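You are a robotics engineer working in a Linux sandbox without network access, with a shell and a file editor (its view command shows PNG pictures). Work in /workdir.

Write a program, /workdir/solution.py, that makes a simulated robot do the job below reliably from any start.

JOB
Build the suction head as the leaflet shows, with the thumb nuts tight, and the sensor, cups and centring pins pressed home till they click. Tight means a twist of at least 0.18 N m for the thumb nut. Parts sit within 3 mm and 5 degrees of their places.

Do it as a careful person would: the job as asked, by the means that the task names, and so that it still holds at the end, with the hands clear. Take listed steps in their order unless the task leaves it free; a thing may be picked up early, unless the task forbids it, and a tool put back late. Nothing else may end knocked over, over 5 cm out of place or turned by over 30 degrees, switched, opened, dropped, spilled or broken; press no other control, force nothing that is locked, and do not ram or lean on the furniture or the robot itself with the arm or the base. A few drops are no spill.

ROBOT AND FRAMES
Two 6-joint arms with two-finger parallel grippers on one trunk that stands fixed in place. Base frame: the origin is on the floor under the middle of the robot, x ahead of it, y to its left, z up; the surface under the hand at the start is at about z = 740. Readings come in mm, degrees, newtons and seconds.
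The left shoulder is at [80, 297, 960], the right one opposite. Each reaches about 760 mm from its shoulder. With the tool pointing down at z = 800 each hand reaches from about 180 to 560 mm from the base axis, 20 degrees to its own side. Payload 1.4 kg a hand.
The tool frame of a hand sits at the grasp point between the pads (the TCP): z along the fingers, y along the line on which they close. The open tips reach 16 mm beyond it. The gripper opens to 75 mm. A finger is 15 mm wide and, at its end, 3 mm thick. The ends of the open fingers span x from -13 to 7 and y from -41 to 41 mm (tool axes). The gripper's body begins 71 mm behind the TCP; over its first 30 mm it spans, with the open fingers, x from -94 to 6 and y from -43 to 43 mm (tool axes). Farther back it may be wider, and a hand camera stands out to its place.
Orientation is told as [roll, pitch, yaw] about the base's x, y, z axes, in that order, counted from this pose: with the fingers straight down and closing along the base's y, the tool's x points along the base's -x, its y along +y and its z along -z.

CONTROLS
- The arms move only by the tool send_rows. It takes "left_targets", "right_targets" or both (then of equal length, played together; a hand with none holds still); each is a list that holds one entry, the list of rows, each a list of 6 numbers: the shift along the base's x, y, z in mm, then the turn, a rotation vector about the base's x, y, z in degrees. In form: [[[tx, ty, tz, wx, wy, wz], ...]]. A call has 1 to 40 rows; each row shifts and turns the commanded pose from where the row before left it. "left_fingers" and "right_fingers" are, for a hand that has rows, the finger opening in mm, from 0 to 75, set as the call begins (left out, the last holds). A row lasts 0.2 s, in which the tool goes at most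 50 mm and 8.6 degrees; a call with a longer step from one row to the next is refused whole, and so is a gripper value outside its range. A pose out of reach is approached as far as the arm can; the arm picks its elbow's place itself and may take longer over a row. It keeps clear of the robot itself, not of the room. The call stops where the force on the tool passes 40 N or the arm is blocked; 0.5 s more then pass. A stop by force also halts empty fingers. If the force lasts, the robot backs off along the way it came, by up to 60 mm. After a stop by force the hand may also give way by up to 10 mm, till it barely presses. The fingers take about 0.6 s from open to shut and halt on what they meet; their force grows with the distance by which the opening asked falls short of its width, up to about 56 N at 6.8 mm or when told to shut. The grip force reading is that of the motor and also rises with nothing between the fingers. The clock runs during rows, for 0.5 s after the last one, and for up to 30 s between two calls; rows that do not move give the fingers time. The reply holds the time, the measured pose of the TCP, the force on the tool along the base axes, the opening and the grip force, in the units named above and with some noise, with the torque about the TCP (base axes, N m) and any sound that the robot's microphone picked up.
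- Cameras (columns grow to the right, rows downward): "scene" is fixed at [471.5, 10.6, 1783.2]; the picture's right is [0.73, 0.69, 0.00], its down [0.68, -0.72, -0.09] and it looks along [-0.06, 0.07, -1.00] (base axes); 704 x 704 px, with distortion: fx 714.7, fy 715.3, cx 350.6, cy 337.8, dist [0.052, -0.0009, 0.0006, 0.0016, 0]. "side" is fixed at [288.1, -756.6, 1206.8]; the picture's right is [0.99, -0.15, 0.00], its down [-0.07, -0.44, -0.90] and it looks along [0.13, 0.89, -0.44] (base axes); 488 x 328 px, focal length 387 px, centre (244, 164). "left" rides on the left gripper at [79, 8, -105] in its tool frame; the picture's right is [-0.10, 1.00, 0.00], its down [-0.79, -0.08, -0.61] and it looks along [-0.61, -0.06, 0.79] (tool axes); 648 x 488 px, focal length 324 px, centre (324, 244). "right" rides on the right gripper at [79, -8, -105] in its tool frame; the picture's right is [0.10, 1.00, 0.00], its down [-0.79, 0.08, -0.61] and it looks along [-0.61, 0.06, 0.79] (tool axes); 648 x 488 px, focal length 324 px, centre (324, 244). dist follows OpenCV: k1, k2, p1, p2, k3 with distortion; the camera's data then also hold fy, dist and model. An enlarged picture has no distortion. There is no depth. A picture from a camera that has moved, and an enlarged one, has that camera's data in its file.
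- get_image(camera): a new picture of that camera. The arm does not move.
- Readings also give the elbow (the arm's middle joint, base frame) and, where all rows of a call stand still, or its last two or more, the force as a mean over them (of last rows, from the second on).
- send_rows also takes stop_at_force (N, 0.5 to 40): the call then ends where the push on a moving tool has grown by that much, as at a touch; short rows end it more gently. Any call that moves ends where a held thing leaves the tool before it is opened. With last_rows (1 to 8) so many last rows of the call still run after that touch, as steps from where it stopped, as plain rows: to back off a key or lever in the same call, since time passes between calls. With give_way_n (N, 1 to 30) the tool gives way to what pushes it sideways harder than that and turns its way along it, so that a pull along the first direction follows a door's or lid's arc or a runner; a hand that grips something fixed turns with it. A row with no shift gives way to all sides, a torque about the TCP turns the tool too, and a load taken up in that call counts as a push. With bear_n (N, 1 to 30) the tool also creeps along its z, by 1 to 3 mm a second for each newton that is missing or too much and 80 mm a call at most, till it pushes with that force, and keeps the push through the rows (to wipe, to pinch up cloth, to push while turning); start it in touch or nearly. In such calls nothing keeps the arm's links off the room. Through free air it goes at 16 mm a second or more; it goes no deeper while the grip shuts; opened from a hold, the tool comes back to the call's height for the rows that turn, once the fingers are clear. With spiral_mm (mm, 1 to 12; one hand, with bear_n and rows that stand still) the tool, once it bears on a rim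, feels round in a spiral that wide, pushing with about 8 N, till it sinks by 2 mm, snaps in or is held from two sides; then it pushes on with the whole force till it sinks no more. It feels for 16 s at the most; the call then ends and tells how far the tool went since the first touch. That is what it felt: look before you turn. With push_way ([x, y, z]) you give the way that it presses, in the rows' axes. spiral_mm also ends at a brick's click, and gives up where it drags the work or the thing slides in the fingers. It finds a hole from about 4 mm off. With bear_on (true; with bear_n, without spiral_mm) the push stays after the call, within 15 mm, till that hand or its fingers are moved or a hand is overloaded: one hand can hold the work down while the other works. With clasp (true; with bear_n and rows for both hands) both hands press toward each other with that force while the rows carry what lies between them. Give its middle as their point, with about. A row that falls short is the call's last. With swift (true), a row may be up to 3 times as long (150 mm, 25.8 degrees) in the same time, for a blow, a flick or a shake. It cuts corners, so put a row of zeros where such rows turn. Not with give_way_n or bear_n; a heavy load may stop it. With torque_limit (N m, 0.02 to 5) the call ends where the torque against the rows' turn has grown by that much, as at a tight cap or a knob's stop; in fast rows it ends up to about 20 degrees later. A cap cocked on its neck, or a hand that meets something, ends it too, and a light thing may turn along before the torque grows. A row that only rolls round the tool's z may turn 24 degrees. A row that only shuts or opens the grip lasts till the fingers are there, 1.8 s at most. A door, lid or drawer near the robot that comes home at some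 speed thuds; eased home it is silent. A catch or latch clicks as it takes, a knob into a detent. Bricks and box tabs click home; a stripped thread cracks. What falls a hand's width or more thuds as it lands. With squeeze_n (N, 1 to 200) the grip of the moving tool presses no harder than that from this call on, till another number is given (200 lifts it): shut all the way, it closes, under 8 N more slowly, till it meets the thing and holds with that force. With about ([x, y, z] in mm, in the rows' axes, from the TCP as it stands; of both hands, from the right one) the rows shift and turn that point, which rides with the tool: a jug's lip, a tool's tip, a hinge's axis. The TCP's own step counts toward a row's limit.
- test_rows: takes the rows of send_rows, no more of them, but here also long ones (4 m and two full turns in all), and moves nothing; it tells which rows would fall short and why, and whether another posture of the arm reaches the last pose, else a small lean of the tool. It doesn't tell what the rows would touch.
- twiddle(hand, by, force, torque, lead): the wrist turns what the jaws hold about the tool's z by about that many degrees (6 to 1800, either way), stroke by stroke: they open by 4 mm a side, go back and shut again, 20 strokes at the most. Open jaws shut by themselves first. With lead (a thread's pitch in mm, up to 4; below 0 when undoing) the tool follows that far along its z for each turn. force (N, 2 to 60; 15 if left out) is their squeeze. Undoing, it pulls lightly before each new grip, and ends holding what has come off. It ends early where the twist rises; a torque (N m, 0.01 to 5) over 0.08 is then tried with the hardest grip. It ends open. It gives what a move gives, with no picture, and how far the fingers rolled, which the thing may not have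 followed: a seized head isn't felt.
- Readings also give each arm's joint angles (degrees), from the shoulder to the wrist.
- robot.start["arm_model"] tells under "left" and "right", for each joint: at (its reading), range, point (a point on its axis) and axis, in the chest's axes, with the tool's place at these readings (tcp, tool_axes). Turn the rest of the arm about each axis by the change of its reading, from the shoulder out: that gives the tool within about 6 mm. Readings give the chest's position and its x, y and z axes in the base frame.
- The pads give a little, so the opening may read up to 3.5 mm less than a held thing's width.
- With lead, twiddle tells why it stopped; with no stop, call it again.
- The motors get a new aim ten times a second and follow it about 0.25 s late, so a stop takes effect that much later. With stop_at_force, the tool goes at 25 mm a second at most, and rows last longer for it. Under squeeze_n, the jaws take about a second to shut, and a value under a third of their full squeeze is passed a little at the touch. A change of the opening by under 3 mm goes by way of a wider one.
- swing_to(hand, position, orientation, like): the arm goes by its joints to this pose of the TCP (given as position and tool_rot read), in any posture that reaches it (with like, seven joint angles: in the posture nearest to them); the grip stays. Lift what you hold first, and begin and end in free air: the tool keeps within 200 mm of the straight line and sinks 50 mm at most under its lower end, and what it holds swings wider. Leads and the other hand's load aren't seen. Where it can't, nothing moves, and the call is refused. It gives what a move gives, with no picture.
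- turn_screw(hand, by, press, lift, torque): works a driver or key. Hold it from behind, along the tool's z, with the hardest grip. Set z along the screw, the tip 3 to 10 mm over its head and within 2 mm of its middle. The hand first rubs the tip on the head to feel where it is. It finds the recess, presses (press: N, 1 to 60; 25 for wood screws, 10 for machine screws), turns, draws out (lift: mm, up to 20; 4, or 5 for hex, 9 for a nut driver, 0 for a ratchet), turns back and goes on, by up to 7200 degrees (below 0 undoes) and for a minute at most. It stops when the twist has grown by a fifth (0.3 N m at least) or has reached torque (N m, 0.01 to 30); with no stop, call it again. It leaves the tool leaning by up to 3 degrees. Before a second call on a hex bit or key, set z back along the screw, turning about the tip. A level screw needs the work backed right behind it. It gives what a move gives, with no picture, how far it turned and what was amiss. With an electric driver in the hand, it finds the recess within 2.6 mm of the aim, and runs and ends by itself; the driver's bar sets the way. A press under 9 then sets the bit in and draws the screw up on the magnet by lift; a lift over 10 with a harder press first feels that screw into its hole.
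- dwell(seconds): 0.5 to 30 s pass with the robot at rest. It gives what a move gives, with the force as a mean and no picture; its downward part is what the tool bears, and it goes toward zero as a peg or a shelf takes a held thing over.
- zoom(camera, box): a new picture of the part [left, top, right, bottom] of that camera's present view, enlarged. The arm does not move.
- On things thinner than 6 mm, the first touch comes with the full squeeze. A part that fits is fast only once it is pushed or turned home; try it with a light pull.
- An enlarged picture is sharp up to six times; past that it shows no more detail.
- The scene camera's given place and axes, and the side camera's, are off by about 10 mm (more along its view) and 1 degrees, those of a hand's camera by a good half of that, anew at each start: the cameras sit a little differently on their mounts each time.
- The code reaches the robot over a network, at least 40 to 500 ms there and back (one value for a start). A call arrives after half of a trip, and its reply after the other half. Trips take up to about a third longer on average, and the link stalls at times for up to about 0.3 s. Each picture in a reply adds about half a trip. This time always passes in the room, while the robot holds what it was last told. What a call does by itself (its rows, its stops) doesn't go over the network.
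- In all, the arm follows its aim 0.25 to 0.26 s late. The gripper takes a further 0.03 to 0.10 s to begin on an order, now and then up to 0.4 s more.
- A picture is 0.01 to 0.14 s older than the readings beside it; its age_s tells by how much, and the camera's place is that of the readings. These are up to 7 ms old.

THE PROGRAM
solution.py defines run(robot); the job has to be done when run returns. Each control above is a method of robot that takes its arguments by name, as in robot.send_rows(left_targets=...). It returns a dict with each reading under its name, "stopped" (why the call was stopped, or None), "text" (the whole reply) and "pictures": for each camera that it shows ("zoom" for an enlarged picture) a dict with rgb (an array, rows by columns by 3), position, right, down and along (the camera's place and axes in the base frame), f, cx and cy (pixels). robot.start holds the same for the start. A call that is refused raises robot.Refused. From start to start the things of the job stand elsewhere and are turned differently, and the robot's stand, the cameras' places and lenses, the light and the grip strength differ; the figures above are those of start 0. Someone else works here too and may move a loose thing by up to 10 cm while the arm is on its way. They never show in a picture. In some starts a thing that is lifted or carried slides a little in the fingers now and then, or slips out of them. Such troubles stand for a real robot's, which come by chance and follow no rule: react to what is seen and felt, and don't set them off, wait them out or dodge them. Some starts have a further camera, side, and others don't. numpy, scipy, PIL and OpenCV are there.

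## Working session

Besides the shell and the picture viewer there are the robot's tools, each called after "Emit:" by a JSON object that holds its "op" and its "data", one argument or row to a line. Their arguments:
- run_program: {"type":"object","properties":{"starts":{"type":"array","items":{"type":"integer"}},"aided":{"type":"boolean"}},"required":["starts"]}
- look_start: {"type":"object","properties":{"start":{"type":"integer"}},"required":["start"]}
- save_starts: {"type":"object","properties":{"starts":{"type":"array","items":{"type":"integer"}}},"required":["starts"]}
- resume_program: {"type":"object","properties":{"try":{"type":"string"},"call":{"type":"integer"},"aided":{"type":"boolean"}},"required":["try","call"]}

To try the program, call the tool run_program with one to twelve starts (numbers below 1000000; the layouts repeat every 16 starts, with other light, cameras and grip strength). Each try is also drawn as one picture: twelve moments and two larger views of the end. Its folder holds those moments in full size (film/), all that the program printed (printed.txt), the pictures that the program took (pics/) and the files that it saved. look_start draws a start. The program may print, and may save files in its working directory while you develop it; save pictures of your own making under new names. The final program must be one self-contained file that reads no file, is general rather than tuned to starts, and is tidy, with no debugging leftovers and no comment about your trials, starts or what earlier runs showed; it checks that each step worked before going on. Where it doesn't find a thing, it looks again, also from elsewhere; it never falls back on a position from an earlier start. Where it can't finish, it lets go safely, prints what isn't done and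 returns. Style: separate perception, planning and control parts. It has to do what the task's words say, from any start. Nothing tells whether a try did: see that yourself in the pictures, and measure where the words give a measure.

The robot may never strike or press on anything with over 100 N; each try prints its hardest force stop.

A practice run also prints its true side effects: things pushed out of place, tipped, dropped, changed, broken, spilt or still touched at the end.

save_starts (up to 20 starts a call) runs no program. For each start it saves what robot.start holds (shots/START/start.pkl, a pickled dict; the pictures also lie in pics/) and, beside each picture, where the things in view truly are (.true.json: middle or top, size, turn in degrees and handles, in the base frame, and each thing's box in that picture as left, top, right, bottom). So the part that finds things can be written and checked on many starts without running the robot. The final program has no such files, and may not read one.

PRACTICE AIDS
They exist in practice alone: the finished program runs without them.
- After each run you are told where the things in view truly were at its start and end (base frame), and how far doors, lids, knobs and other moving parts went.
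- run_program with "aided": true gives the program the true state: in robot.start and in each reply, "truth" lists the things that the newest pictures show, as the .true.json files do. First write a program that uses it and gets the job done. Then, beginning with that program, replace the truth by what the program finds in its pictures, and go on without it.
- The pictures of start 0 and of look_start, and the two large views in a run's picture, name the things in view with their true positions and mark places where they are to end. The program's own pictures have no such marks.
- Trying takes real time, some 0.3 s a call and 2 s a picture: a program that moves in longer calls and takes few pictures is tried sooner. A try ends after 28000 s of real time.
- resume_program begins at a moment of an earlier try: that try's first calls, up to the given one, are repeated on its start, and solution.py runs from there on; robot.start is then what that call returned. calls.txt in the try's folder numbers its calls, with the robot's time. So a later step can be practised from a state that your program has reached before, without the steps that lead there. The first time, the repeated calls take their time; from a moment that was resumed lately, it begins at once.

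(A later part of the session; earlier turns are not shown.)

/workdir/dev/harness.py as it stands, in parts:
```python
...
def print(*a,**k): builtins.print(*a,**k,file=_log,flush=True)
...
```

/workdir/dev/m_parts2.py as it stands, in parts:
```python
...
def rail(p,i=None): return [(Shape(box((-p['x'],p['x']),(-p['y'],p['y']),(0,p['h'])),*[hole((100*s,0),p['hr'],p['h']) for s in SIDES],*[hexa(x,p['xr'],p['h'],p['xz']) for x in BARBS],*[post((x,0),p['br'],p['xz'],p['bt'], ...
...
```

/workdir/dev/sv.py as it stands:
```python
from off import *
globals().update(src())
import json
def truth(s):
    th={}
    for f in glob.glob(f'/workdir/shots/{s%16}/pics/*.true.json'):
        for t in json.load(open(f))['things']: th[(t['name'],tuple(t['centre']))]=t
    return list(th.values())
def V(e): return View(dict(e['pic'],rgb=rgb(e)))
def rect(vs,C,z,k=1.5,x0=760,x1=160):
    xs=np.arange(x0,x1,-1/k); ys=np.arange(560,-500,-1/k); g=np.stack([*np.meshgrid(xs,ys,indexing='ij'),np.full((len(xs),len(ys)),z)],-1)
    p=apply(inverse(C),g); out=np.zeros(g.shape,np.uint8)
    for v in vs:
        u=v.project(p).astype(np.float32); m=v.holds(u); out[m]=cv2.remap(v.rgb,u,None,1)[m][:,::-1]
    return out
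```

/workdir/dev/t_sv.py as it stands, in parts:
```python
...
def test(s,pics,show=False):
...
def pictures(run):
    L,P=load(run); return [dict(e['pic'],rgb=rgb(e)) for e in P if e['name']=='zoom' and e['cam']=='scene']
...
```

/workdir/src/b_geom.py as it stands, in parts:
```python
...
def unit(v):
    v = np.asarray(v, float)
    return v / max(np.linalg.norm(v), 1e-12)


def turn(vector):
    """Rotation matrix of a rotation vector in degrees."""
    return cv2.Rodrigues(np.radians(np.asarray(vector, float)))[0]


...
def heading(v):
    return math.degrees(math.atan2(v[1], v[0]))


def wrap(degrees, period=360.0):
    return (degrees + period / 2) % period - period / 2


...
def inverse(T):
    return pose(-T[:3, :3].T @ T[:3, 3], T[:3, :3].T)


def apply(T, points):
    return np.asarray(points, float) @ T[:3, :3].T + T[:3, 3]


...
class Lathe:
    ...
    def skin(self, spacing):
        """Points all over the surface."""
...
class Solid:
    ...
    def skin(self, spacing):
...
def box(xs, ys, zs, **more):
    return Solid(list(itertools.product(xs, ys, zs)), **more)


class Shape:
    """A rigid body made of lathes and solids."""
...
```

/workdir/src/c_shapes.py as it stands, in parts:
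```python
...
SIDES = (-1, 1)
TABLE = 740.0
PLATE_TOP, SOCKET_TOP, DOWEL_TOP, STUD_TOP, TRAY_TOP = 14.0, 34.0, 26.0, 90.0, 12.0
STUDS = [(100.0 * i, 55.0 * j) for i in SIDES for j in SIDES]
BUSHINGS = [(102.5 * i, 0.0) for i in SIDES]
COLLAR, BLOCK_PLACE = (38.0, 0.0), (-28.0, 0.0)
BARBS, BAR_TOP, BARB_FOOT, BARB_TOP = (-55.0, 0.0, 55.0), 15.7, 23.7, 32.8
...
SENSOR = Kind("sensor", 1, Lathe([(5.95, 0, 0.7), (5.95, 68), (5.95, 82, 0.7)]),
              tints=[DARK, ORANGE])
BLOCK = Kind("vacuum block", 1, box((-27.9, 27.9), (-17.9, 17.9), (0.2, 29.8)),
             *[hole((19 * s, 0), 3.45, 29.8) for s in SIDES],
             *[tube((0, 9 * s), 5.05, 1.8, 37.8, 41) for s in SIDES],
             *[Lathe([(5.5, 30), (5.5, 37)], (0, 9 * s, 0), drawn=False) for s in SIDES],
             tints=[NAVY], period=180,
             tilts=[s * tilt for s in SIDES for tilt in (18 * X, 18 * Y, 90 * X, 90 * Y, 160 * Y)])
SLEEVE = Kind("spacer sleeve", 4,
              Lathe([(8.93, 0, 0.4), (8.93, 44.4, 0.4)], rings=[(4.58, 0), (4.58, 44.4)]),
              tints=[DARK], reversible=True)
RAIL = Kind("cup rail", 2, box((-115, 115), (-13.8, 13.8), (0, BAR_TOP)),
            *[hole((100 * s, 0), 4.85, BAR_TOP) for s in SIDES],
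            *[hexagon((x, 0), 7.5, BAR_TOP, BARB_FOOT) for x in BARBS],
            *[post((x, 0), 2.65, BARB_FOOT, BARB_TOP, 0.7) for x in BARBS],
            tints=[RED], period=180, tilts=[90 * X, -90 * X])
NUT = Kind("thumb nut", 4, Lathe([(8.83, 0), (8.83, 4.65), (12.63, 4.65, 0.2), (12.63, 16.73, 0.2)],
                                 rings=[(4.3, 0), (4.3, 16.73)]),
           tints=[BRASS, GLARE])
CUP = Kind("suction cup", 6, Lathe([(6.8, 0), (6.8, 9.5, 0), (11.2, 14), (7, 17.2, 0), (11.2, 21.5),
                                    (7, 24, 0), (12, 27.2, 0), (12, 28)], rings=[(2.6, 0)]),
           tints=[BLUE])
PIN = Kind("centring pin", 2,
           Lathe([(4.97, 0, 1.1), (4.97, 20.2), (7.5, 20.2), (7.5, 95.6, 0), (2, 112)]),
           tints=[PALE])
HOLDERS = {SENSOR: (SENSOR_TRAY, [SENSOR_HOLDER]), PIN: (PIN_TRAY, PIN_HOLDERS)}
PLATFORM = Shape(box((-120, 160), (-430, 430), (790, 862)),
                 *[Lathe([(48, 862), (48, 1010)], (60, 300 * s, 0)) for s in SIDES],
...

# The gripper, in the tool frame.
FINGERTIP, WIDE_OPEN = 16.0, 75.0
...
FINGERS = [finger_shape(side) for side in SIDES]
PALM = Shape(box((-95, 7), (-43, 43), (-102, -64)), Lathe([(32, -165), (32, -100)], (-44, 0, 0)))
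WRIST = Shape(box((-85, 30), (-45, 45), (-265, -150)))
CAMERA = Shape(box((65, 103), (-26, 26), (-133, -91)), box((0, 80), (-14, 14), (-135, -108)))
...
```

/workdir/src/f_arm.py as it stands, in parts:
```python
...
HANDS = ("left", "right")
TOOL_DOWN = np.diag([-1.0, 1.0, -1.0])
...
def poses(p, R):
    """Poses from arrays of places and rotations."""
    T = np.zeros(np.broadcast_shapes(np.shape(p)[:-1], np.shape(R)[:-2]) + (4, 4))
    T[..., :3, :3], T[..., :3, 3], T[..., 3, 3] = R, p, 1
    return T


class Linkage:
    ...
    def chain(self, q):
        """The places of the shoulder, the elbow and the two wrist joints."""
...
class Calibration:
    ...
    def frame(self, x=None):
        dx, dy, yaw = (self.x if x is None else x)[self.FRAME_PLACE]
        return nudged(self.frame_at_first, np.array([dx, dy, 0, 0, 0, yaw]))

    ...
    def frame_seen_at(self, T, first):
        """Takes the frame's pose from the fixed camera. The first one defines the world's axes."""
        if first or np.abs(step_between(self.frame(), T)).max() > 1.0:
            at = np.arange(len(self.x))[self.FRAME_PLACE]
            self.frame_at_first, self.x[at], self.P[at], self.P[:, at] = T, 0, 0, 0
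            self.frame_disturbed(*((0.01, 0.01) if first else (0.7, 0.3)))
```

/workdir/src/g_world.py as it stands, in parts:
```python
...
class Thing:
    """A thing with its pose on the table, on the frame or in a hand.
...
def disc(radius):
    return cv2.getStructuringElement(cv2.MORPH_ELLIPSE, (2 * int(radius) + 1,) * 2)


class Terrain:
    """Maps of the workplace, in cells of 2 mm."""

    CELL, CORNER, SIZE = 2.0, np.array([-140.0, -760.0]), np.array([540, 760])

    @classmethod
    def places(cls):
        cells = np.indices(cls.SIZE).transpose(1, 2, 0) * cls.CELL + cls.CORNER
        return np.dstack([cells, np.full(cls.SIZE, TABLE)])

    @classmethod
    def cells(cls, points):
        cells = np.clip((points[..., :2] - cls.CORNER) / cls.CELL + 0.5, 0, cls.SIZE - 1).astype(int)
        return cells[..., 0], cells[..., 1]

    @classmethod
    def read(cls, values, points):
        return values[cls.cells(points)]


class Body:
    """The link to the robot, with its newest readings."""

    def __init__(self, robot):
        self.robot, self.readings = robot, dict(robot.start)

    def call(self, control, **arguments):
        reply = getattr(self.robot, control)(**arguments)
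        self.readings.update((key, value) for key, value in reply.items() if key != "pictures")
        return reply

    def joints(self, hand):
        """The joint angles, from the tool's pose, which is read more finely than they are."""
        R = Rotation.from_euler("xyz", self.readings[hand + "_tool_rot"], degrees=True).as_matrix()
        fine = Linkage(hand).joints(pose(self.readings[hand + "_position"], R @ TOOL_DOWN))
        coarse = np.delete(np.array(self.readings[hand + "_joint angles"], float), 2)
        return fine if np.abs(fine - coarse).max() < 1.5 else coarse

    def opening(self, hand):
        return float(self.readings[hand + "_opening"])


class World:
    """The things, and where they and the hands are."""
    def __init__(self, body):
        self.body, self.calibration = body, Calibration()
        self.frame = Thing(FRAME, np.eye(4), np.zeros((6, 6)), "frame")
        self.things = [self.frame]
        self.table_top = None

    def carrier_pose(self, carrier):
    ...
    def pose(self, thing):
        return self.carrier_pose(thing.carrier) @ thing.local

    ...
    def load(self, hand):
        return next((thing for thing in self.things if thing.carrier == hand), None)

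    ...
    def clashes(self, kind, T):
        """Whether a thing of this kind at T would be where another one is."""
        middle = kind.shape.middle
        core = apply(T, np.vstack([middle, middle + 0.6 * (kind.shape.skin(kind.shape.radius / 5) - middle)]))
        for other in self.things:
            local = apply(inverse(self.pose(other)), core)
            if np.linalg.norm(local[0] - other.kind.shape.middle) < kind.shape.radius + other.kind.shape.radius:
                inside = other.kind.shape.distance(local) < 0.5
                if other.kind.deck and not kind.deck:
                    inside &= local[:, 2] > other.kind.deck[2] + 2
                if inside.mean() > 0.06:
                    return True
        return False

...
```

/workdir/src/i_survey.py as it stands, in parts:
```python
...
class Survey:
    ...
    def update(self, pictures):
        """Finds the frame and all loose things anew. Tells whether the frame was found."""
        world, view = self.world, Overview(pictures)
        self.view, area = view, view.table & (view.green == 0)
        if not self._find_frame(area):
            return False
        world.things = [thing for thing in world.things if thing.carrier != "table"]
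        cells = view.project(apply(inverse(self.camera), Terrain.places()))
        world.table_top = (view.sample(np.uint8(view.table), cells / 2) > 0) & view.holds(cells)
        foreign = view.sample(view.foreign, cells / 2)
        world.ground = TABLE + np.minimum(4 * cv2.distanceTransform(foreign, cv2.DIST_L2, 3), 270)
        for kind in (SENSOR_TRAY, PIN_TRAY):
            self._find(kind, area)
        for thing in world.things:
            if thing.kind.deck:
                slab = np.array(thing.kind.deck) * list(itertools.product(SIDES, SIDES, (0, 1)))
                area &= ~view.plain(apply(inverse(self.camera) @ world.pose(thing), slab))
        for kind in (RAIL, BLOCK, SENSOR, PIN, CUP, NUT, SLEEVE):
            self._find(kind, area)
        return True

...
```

View /workdir/v/a.png

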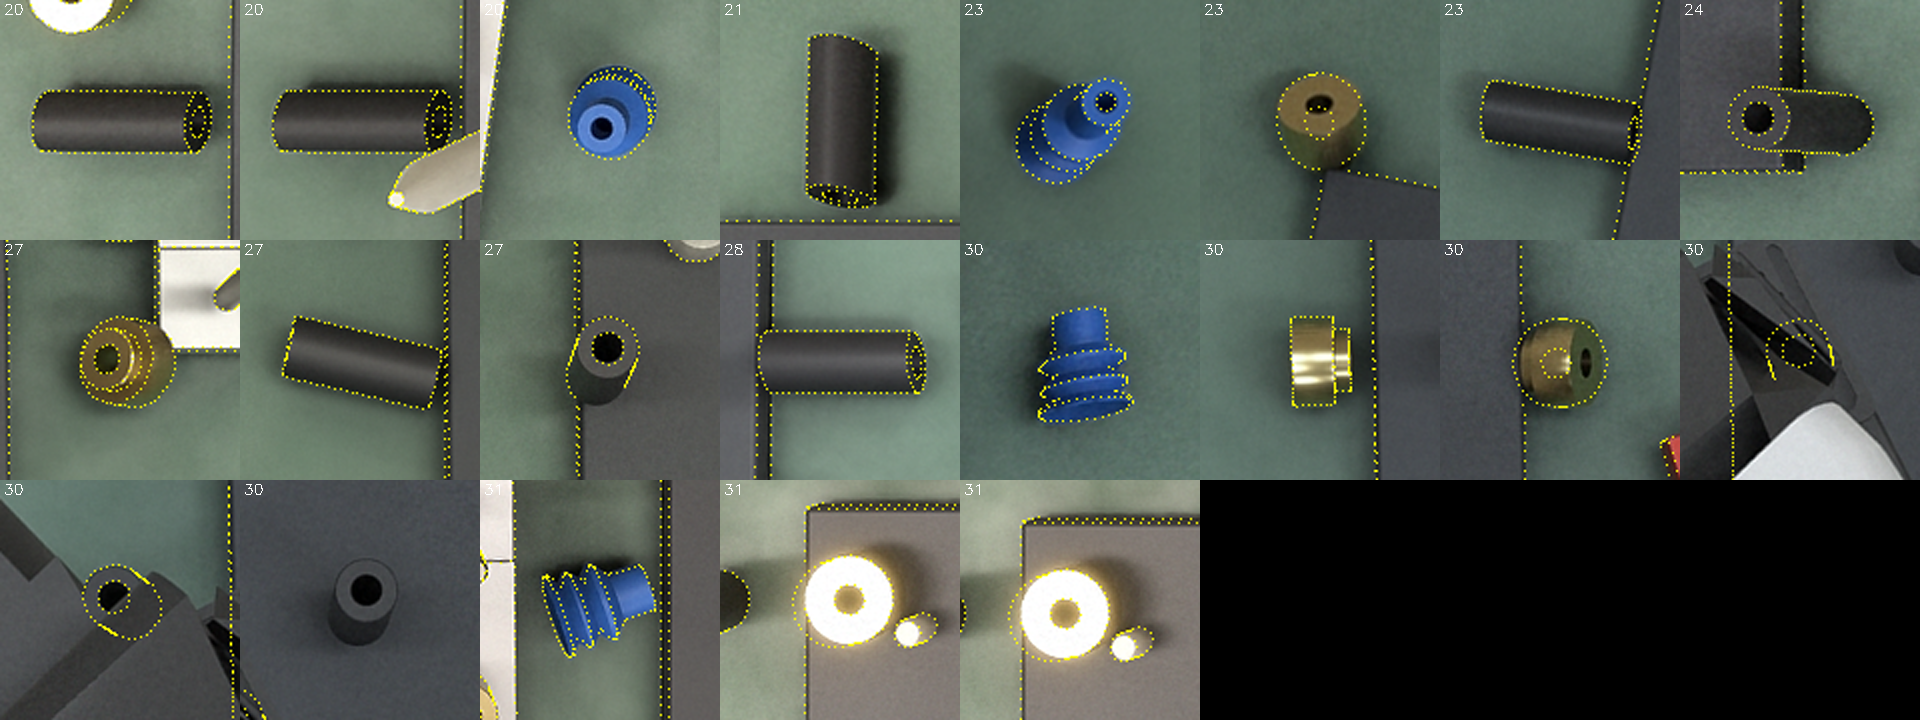

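```bash
cd /workdir
python3 - <<'P'
s=open('src/g_world.py').read()
a=s.index('class Terrain:'); b=s.index('class Body:')
s=s[:a]+'''class Terrain:
    """A map of how high everything stands, in cells of 2 mm."""

    CELL, CORNER, SIZE = 2.0, np.array([-140.0, -760.0]), np.array([540, 760])
    MARGINS = (2, 6, 12, 20)

    def __init__(self, world, but=()):
        self.heights = world.ground.copy()
        shapes = [(thing.kind.shape, world.pose(thing)) for thing in world.things
                  if thing.carrier not in HANDS and thing not in but]
        points = np.vstack([apply(T, shape.skin(2.0)) for shape, T in shapes])
        np.maximum.at(self.heights.ravel(), self.cells(points), np.float32(points[:, 2]))
        grown, self.grown = self.heights, []
        for more in np.diff((0, *self.MARGINS)):
            grown = cv2.dilate(grown, disc(more / self.CELL))
            self.grown.append(grown.ravel())

    @classmethod
    def places(cls):
        cells = np.indices(cls.SIZE).transpose(1, 2, 0) * cls.CELL + cls.CORNER
        return np.dstack([cells, np.full(cls.SIZE, TABLE)])

    @classmethod
    def cells(cls, points):
        rows, columns = (((points[..., k] - np.float32(cls.CORNER[k])) / cls.CELL + 0.5)
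                         .astype(np.int32).clip(0, cls.SIZE[k] - 1) for k in (0, 1))
        return rows * np.int32(cls.SIZE[1]) + columns

    def gaps(self, tools, points):
        """For each margin and pose, how far the lowest of these points of a tool is above the map."""
        placed = (np.float32(tools[:, :3]).reshape(-1, 4) @ np.float32(np.c_[points, np.ones(len(points))]).T)
        placed = placed.reshape(len(tools), 3, -1).transpose(0, 2, 1)
        cells = self.cells(placed)
        return np.array([(placed[..., 2] - grown[cells]).min(1) for grown in self.grown])


'''+s[b:]
s=s.replace("        self.table_top = None\n","        self.table_top = self.ground = None\n")
open('src/g_world.py','w').write(s)
s=open('src/i_survey.py').read()
s=s.replace('''        world.ground = TABLE + np.minimum(4 * cv2.distanceTransform(foreign, cv2.DIST_L2, 3), 270)
''','''        world.ground = TABLE + np.minimum(4 * cv2.distanceTransform(foreign, cv2.DIST_L2, 3), 270)
        for (x, y), top in PLATFORM:
            world.ground[(np.abs(Terrain.places()[..., :2] - (x[0], y[0])) < (x[1], y[1])).all(2)] = top
''')
open('src/i_survey.py','w').write(s)
s=open('src/c_shapes.py').read()
a=s.index('PLATFORM = '); b=s.index('# The gripper')
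s=s[:a]+'''
# The robot's own body from above: ((middle, half length) in x and in y, top).
PLATFORM = [(((20, 145), (0, 435)), 865), *[(((60, 55), (300 * s, 55)), 1020) for s in SIDES],
            (((-60, 40), (0, 40)), 1500)]

'''+s[b:]
s=s.replace("box((-120, 160)","XX")
open('src/c_shapes.py','w').write(s)
P
cat > src/k_plan.py <<'P'
# ======================================================================================
# Planning: the seats, the grips, and the route of each part from where it lies to its seat
# ======================================================================================

class Seat:
    """The place of one part on the frame or on a rail.

    mouth is the height at which the part's underside meets its mate, and points are where on that
    underside it does so. A part with a snap is pressed till it clicks.
    """

    def __init__(self, kind, base, place, mouth, points=((0, 0, 0),), snap=False):
        self.kind, self.base, self.snap, self.part = kind, base, snap, None
        self.local, self.depth, self.points = pose(place), mouth - place[2], np.array(points, float)


def leaflet_steps(frame):
    """The seats in the leaflet's order; those of one step may be filled in any order."""
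    rail_foot = PLATE_TOP + 45
    rails = [Seat(RAIL, frame, (0, 55 * s, rail_foot), STUD_TOP, [(-100, 0, 0), (100, 0, 0)]) for s in SIDES]
    yield [Seat(BLOCK, frame, (*BLOCK_PLACE, PLATE_TOP), DOWEL_TOP, [(-19, 0, 0), (19, 0, 0)]),
           Seat(SENSOR, frame, (*COLLAR, PLATE_TOP), SOCKET_TOP, snap=True)]
    yield [Seat(SLEEVE, frame, (*place, PLATE_TOP), STUD_TOP) for place in STUDS]
    yield rails
    yield [Seat(NUT, frame, (*place, rail_foot + BAR_TOP), STUD_TOP) for place in STUDS]
    yield [Seat(CUP, rail.part, (x, 0, BARB_FOOT), BARB_TOP, snap=True) for rail in rails for x in BARBS]
    yield [Seat(PIN, frame, (*place, PLATE_TOP), SOCKET_TOP, snap=True) for place in BUSHINGS]


class Grips:
    """Ways to hold a kind: the tool's poses in its frame, the widths, and what speaks against each."""

    def __init__(self, *lists):
        self.tools, self.widths, self.costs = (np.array(each) for each in zip(*itertools.chain(*lists)))


def pinches(width, section, heights, leans=range(-180, 180, 15), yaw=0, depths=(6, 12), cost=0.0):
    """Grips across an upright section (low, high) of a part, the tool leaning about its y."""
    line = np.outer(np.arange(*section, 0.5), Z)
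    for height, lean, depth in itertools.product(heights, leans, depths):
        tool = pose(height * Z, turn(yaw * Z) @ turn(-lean * Y) @ TOOL_DOWN) @ pose((1, 0, -depth))
        x, _, z = apply(inverse(tool), line).T
        touch = 0.5 * ((z > -10) & (z < FINGERTIP) & (x < 6.3) & (x > -6.1 - 0.85 * (FINGERTIP - z))).sum()
        if touch > 6:
            yield tool, width, cost + 0.05 * max(0, 14 - touch) + 0.02 * (depth - 6) + (wrap(lean, 180) / 120) ** 2


def hexagon_pinches(leans):
    """Grips along a rail, on its middle hexagon, with the lowest corner of the pads at its foot."""
    for lean in leans:
        R = turn(90 * Z) @ turn(-lean * Y) @ TOOL_DOWN
        corner = np.array([6.3 * np.sign(lean), 0, FINGERTIP])
        aside = 2 * np.sign(lean) * unit(R[:, 0] * (1, 1, 0))
        yield pose((BAR_TOP + 1) * Z + aside - R @ corner, R), 13.0, (lean / 120) ** 2


GRIPS = {
    SENSOR: Grips(pinches(12, (2, 80), (15, 42, 66))),
    PIN: Grips(pinches(15, (21, 95), (32, 58, 84))),
    SLEEVE: Grips(pinches(18, (1, 44), (22, 35), range(-90, 91, 15))),
    NUT: Grips(pinches(25, (4.7, 16.7), (11, 14), depths=(9, 13))),
    CUP: Grips(pinches(24, (12, 28), (17, 22), depths=(8, 13))),
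    BLOCK: Grips(pinches(36, (0, 30), (15, 22), depths=(6,)), pinches(56, (0, 30), (15, 22), yaw=90, depths=(6,), cost=0.3)),
    RAIL: Grips(hexagon_pinches((-15, 0, 15, 30, 40, 50)),
                pinches(28, (0, 16), (10,), range(-30, 46, 15), depths=(10,), cost=0.3)),
}
PARKED = np.array([-75.0, 0, 105, 70, 90, 0])
STANDOFF, FINGER_GAP = 40.0, 7.0


def _skins(*shapes, spacing):
    return np.vstack([shape.skin(spacing) for shape in shapes])


FINGER_POINTS = [_skins(Shape(*finger.pieces[:2]), spacing=6.0) for finger in FINGERS]
BODY_POINTS = np.vstack([_skins(PALM, CAMERA, *[Shape(f.pieces[2]) for f in FINGERS], spacing=16.0),
                         _skins(WRIST, spacing=30.0)])


def hand_points(opening):
    """Points on the fingers and on the rest of a hand, in its tool frame."""
    fingers = np.vstack([points + side * opening / 2 * Y for points, side in zip(FINGER_POINTS, SIDES)])
    knuckles = [(x, side * (opening / 2 + 24), z) for side in SIDES
                for x, z in ((7, -46), (-15, -46), (-40, -46), (-64, -46), (-80, -50), (-95, -54))]
    return fingers, np.vstack([BODY_POINTS, knuckles])


class Option:
    """For each grip, the best pose of one tool at some place, and its cost."""

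    def __init__(self, tools, costs):
        best = costs.argmin(1)
        self.tools, self.costs = (each[np.arange(len(best)), best] for each in (tools, costs))


class Planner:
    """Weighs poses of the tools and the ways between them."""

    RELAY, HANDOVER = 2.0, 3.0

    def __init__(self, world):
        self.world, self.calibration = world, world.calibration
        self.failures = []

    def avoid(self, hand, tool):
        """Notes that something went wrong with the tool at this pose."""
        self.failures.append((hand, tool))

    def strain(self, hand, tools):
        """How awkward these poses are for the arm; infinite where it can't take them."""
        q = self.calibration.joints(hand, tools)
        slack = self.calibration.links[hand].slack(q)
        strain = (0.6 * ((15 - slack).clip(0) / 12) ** 2 + ((62 - q[..., 2]).clip(0) / 20) ** 2
                  + ((np.abs(q[..., 4] - 90) - 30).clip(0) / 50) ** 2 + 0.2 * (q[..., 5] / 118) ** 2)
        return np.where(slack > 3, strain, np.inf)

    @staticmethod
    def crowding(terrain, tools, opening):
        """How near a hand at these poses comes to other things; infinite where it would hit them."""
        fingers, body = (terrain.gaps(tools, points) for points in hand_points(opening))
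        cost = (0.5 * (2 - fingers[0]).clip(0) + 0.06 * (2 - fingers[1]).clip(0, 10)
                + 0.015 * (2 - fingers[2]).clip(0, 10) + 0.3 * (6 - body[1]).clip(0)
                + 0.04 * (12 - body[2]).clip(0, 15) + 0.01 * (16 - body[3]).clip(0, 20))
        return np.where((fingers[0] > -2) & (body[1] > 1), cost, np.inf)

    def weigh(self, hand, tools, openings, terrain, rise):
        """The costs of tool poses, given by grip, from which the tool must be able to rise so far."""
        costs = np.full(tools.shape[:2], np.inf)
        fair = (tools[..., 2, 2] < -0.2) & (np.abs(tools[..., 2, 1]) < 0.5)
        raised = tools[fair] + rise * pose(Z, np.zeros((3, 3))) * (np.arange(4) < 3)[:, None]
        costs[fair] = (self.strain(hand, tools[fair]) + 0.5 * self.strain(hand, raised)
                       + 2 * tools[fair][:, 2, 1] ** 2)
        for opening in np.unique(openings):
            these = np.isfinite(costs) & (openings == opening)[:, None]
            if these.any():
                costs[these] += self.crowding(terrain, tools[these], opening)
        for other, tool in self.failures:
            apart = np.linalg.norm(tools[..., :3, 3] - tool[:3, 3], axis=-1) / 25
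            askew = np.linalg.norm(tools[..., :3, :3] - tool[:3, :3], axis=(-1, -2)) / 0.6
            costs += (other == hand) * 1.2 * np.exp(-apart ** 2 - askew ** 2)
        return costs

    def option(self, hand, kind, places, grips, terrain, rise=STANDOFF, gap=FINGER_GAP, step=15):
        """How a hand can hold a part that has one of these poses."""
        turns = (np.array(places)[:, None] @ kind.turns(step)).reshape(-1, 4, 4)
        tools = turns @ grips.tools[:, None]
        openings = np.minimum(grips.widths + 2 * gap, WIDE_OPEN)
        return Option(tools, self.weigh(hand, tools, openings, terrain, rise))

    def at_seat(self, hand, seat, grips, terrain, step=15):
        T = self.world.pose(seat.base) @ seat.local
        return self.option(hand, seat.kind, [T], grips, terrain, seat.depth + 15, 5, step)

    def at_part(self, hand, part, terrain):
        T = self.world.pose(part)
        if not part.kind.period:
            T = T @ pose(R=turn(heading((T[2, 0], T[2, 1])) * Z))
        return self.option(hand, part.kind, [T], GRIPS[part.kind], terrain)
P
cat > dev/t_pl.py <<'P'
from sv import *
import t_sv,time
np.set_printoptions(precision=1,suppress=True,linewidth=200)
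def world(s):
    f=f'/tmp/w{s}.pkl'
    if not os.path.exists(f):
        W,S=t_sv.test(s,t_sv.pictures(f'007_start{s}')); pickle.dump((W.calibration.frame(),W.table_top,W.ground,[(t.kind.name,t.local) for t in W.things[1:]]),open(f,'wb'))
    F,top,gr,th=pickle.load(open(f,'rb')); W=World(None); W.calibration.frame_seen_at(F,True); W.table_top=top; W.ground=gr
    K={k.name:k for k in globals().values() if isinstance(k,Kind)}
    W.things+=[Thing(K[n],l,np.eye(6)) for n,l in th]; return W
import os
if __name__=='__main__':
  print([len(p) for p in hand_points(30)],{k.name:len(g.costs) for k,g in GRIPS.items()})
  for s in map(int,sys.argv[1:]):
    W=world(s); P=Planner(W); t=time.time(); out=[]
    for seats in leaflet_steps(W.frame):
        todo=list(seats)
        while todo:
            ter=Terrain(W); kinds={x.kind for x in todo}
            SE={(x,h):P.at_seat(h,x,GRIPS[x.kind],ter) for x in todo for h in HANDS}
            parts=[p for p in W.things if p.kind in kinds and p.carrier=='table']; PA={}
            for p in parts:
                te=Terrain(W,[p]); PA.update({(p,h):P.at_part(h,p,te) for h in HANDS})
            C={(x,p):min(((SE[x,h].costs+PA[p,h].costs+GRIPS[x.kind].costs).min(),h[0]) for h in HANDS) for x in todo for p in parts if p.kind is x.kind}
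            x=max(todo,key=lambda x:min(99,*[c[0] for (y,p),c in C.items() if y is x])); p=min((p for p in parts if p.kind is x.kind),key=lambda p:C[x,p][0])
            c=C[x,p]; out.append('%s:%s%.1f'%(x.kind.name.split()[-1][:2],c[1],c[0]) if c[0]<99 else '%s:[%.1f|%.1f]'%(x.kind.name.split()[-1][:2],min(PA[p,h].costs.min() for h in HANDS),min(SE[x,h].costs.min() for h in HANDS)))
            p.carrier='frame'; p.local=x.base.local@x.local; x.part=p; todo.remove(x)
    print(s%16,'%.0fs'%(time.time()-t),' '.join(out))
P
cd dev; python3 t_pl.py 17 19 20 21 22 23 24 27 28 29 30 31 | grep -v True
```

```text
[628, 580] {'sensor': 144, 'centring pin': 144, 'spacer sleeve': 52, 'thumb nut': 91, 'suction cup': 96, 'vacuum block': 96, 'cup rail': 12}Traceback (most recent call last):
  File "/workdir/dev/t_pl.py", line 25, in <module>
    x=max(todo,key=lambda x:min(99,*[c[0] for (y,p),c in C.items() if y is x])); p=min((p for p in parts if p.kind is x.kind),key=lambda p:C[x,p][0])
  File "/workdir/dev/t_pl.py", line 25, in <lambda>
    x=max(todo,key=lambda x:min(99,*[c[0] for (y,p),c in C.items() if y is x])); p=min((p for p in parts if p.kind is x.kind),key=lambda p:C[x,p][0])
                            ~~~^^^^^^^^^^^^^^^^^^^^^^^^^^^^^^^^^^^^^^^^^^^^^^^
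TypeError: 'int' object is not iterable
```

```bash
cd /workdir && sed -i 's/middle + 0.6 \* (kind.shape.skin/middle + 0.5 * (kind.shape.skin/' src/g_world.py && rm /tmp/w*.pkl; cd dev; python3 t_pl.py 17 19 20 21 22 23 24 27 28 29 30 31 | cut -c1-230 | sed 's/ yaw.*//'
```

```text
[628, 580] {'sensor': 144, 'centring pin': 144, 'spacer sleeve': 52, 'thumb nut': 91, 'suction cup': 96, 'vacuum block': 96, 'cup rail': 12}
17 True 12.3s n 23
1 9s bl:[0.0|0.0] se:r0.0 sl:l0.3 sl:l0.3 sl:l0.4 sl:l0.4 ra:l0.7 ra:l2.0 nu:l0.3 nu:l0.3 nu:l0.3 nu:l1.1 cu:l0.1 cu:r0.1 cu:r0.1 cu:r0.1 cu:r0.1 cu:r0.2 pi:l0.1 pi:l0.0
19 True 11.4s n 23
3 7s bl:r0.2 se:r0.0 sl:r0.7 sl:l0.3 sl:l0.3 sl:l0.7 ra:r0.4 ra:[inf|0.0] nu:r0.3 nu:l1.1 nu:l0.4 nu:l1.0 cu:r0.1 cu:r0.1 cu:r0.1 cu:r0.1 cu:r0.2 cu:r0.7 pi:l0.1 pi:l0.0
20 True 12.3s n 23
4 7s bl:l1.0 se:r0.1 sl:l0.3 sl:l0.3 sl:[0.2|0.2] sl:l1.4 ra:l0.4 ra:l0.2 nu:l0.3 nu:l0.4 nu:l0.3 nu:l1.0 cu:l0.1 cu:l0.2 cu:l0.3 cu:r0.2 cu:l0.3 cu:l0.4 pi:l0.0 pi:l0.0
21 True 11.4s n 23
5 7s bl:r0.2 se:r0.1 sl:l0.3 sl:l0.3 sl:l0.3 sl:[inf|0.2] ra:l0.3 ra:[inf|0.0] nu:l0.3 nu:l0.2 nu:l0.2 nu:l0.6 cu:l0.1 cu:l0.2 cu:r0.1 cu:r0.1 cu:r0.2 cu:r0.5 pi:l0.1 pi:l0.0
22 True 11.4s n 23
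6 6s bl:[inf|0.1] se:r0.1 sl:l0.4 sl:r0.3 sl:l0.6 sl:l1.0 ra:r0.3 ra:[inf|0.0] nu:r0.9 nu:l0.5 nu:l0.5 nu:[inf|0.0] cu:l0.3 cu:r0.2 cu:r0.2 cu:r0.1 cu:r0.1 cu:r0.1 pi:l0.1 pi:l0.1
23 True 14.0s n 23
7 7s bl:r0.6 se:r0.1 sl:r0.3 sl:r0.3 sl:l0.8 sl:l1.9 ra:r0.1 ra:[inf|0.0] nu:l0.5 nu:[inf|0.0] nu:[1.7|0.0] nu:[inf|0.0] cu:r0.1 cu:r0.1 cu:r0.4 cu:r0.7 cu:r0.7 cu:[0.0|0.0] pi:r0.3 pi:l0.1
24 True 11.2s n 23
8 6s bl:r0.4 se:r0.0 sl:l0.3 sl:l0.4 sl:l0.3 sl:l0.3 ra:r0.8 ra:[inf|0.0] nu:r0.3 nu:l0.2 nu:l0.3 nu:[inf|0.0] cu:l0.1 cu:r0.1 cu:r0.1 cu:r0.1 cu:l0.2 cu:r0.1 pi:l0.1 pi:l0.0
27 True 15.6s n 23
11 7s bl:r0.9 se:r0.1 sl:l0.7 sl:l0.4 sl:l0.3 sl:[0.3|0.2] ra:l0.4 ra:[inf|0.0] nu:l0.5 nu:l1.1 nu:[inf|0.0] nu:[inf|0.0] cu:l0.2 cu:r0.2 cu:r0.1 cu:l0.1 cu:r0.1 cu:r0.6 pi:l0.1 pi:l0.0
28 True 10.4s n 23
12 7s bl:r0.3 se:r0.0 sl:r0.3 sl:l0.3 sl:l0.3 sl:[inf|0.2] ra:l0.9 ra:l4.4 nu:l0.3 nu:l0.2 nu:l0.3 nu:l0.3 cu:r0.1 cu:l0.1 cu:l0.1 cu:r0.1 cu:r0.1 cu:r0.1 pi:l0.1 pi:l0.0
29 True 10.0s n 23
13 7s bl:[0.7|0.1] se:r0.1 sl:r0.5 sl:l0.3 sl:l0.7 sl:[inf|0.2] ra:l0.1 ra:[inf|0.0] nu:l0.7 nu:l0.3 nu:l1.3 nu:l2.3 cu:l0.1 cu:l0.1 cu:r0.3 cu:l0.2 cu:r0.1 cu:r0.8 pi:l0.1 pi:l0.0
30 True 14.3s n 23
14 7s bl:r2.7 se:r0.1 sl:l0.3 sl:l0.3 sl:l0.3 sl:l0.3 ra:l0.7 ra:[inf|0.0] nu:l0.4 nu:l0.4 nu:l1.2 nu:l1.0 cu:l0.1 cu:l0.3 cu:l0.5 cu:r0.2 cu:r0.4 cu:r0.7 pi:l0.1 pi:l0.0
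31 True 15.0s n 23
15 8s bl:r0.6 se:r0.0 sl:l0.3 sl:l0.3 sl:l0.3 sl:l0.3 ra:l0.1 ra:[inf|0.0] nu:l0.6 nu:l0.5 nu:l0.7 nu:l0.6 cu:r0.1 cu:r0.1 cu:r0.1 cu:r0.1 cu:r0.3 cu:[0.6|0.0] pi:l0.0 pi:l0.0
```

```bash
cd /workdir && ls && cat b.sh && wc -l src/* dev/*
```

```text
b.sh
dev
mont.py
pics
runs
shots
solution.py
src
start0
v
#!/bin/bash
# b.sh [dev files...] : builds solution.py
cd /workdir; for f in src/*.py; do cat $f; echo; done | cat -s > /tmp/s.py
python3 - "$@" <<'P'
import sys,re
s=''.join(open(f).read().rstrip('\n')+'\n\n\n' for f in sorted(__import__('glob').glob('/workdir/src/*.py'))).rstrip('\n')+'\n'
for f in sys.argv[1:]: s+=open('/workdir/dev/'+f+'.py').read()
compile(s,'solution.py','exec'); open('/workdir/solution.py','w').write(s)
P
    14 src/a_head.py
   276 src/b_geom.py
   139 src/c_shapes.py
   227 src/d_fit.py
   178 src/f_arm.py
   164 src/g_world.py
    85 src/h_eyes.py
   214 src/i_survey.py
   158 src/k_plan.py
   131 src/m_control.py
    67 dev/base.py
    45 dev/bundle.py
  2398 dev/calib.pkl
     4 dev/cams.pkl
    32 dev/common.py
    44 dev/e1.py
    13 dev/e10.py
    24 dev/e2.py
    16 dev/e3.py
    11 dev/e4.py
    66 dev/e5.py
    16 dev/e6.py
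    14 dev/e7.py
    26 dev/e8.py
    33 dev/e9.py
    44 dev/harness.py
    15 dev/lag.py
    23 dev/lag2.py
    26 dev/m_arm.py
    13 dev/m_body.py
    20 dev/m_col.py
    38 dev/m_finger.py
    22 dev/m_frame.py
    18 dev/m_frame2.py
    39 dev/m_parts.py
    47 dev/m_parts2.py
    16 dev/m_tint.py
    19 dev/m_tray.py
    24 dev/m_tray2.py
    26 dev/off.py
    15 dev/sv.py
     7 dev/t2.py
    23 dev/t_arm.py
    19 dev/t_gamma.py
    25 dev/t_k.py
     9 dev/t_lay.py
    28 dev/t_pl.py
    21 dev/t_rel.py
    26 dev/t_sv.py
    29 dev/t_tri.py
  4987 total
```

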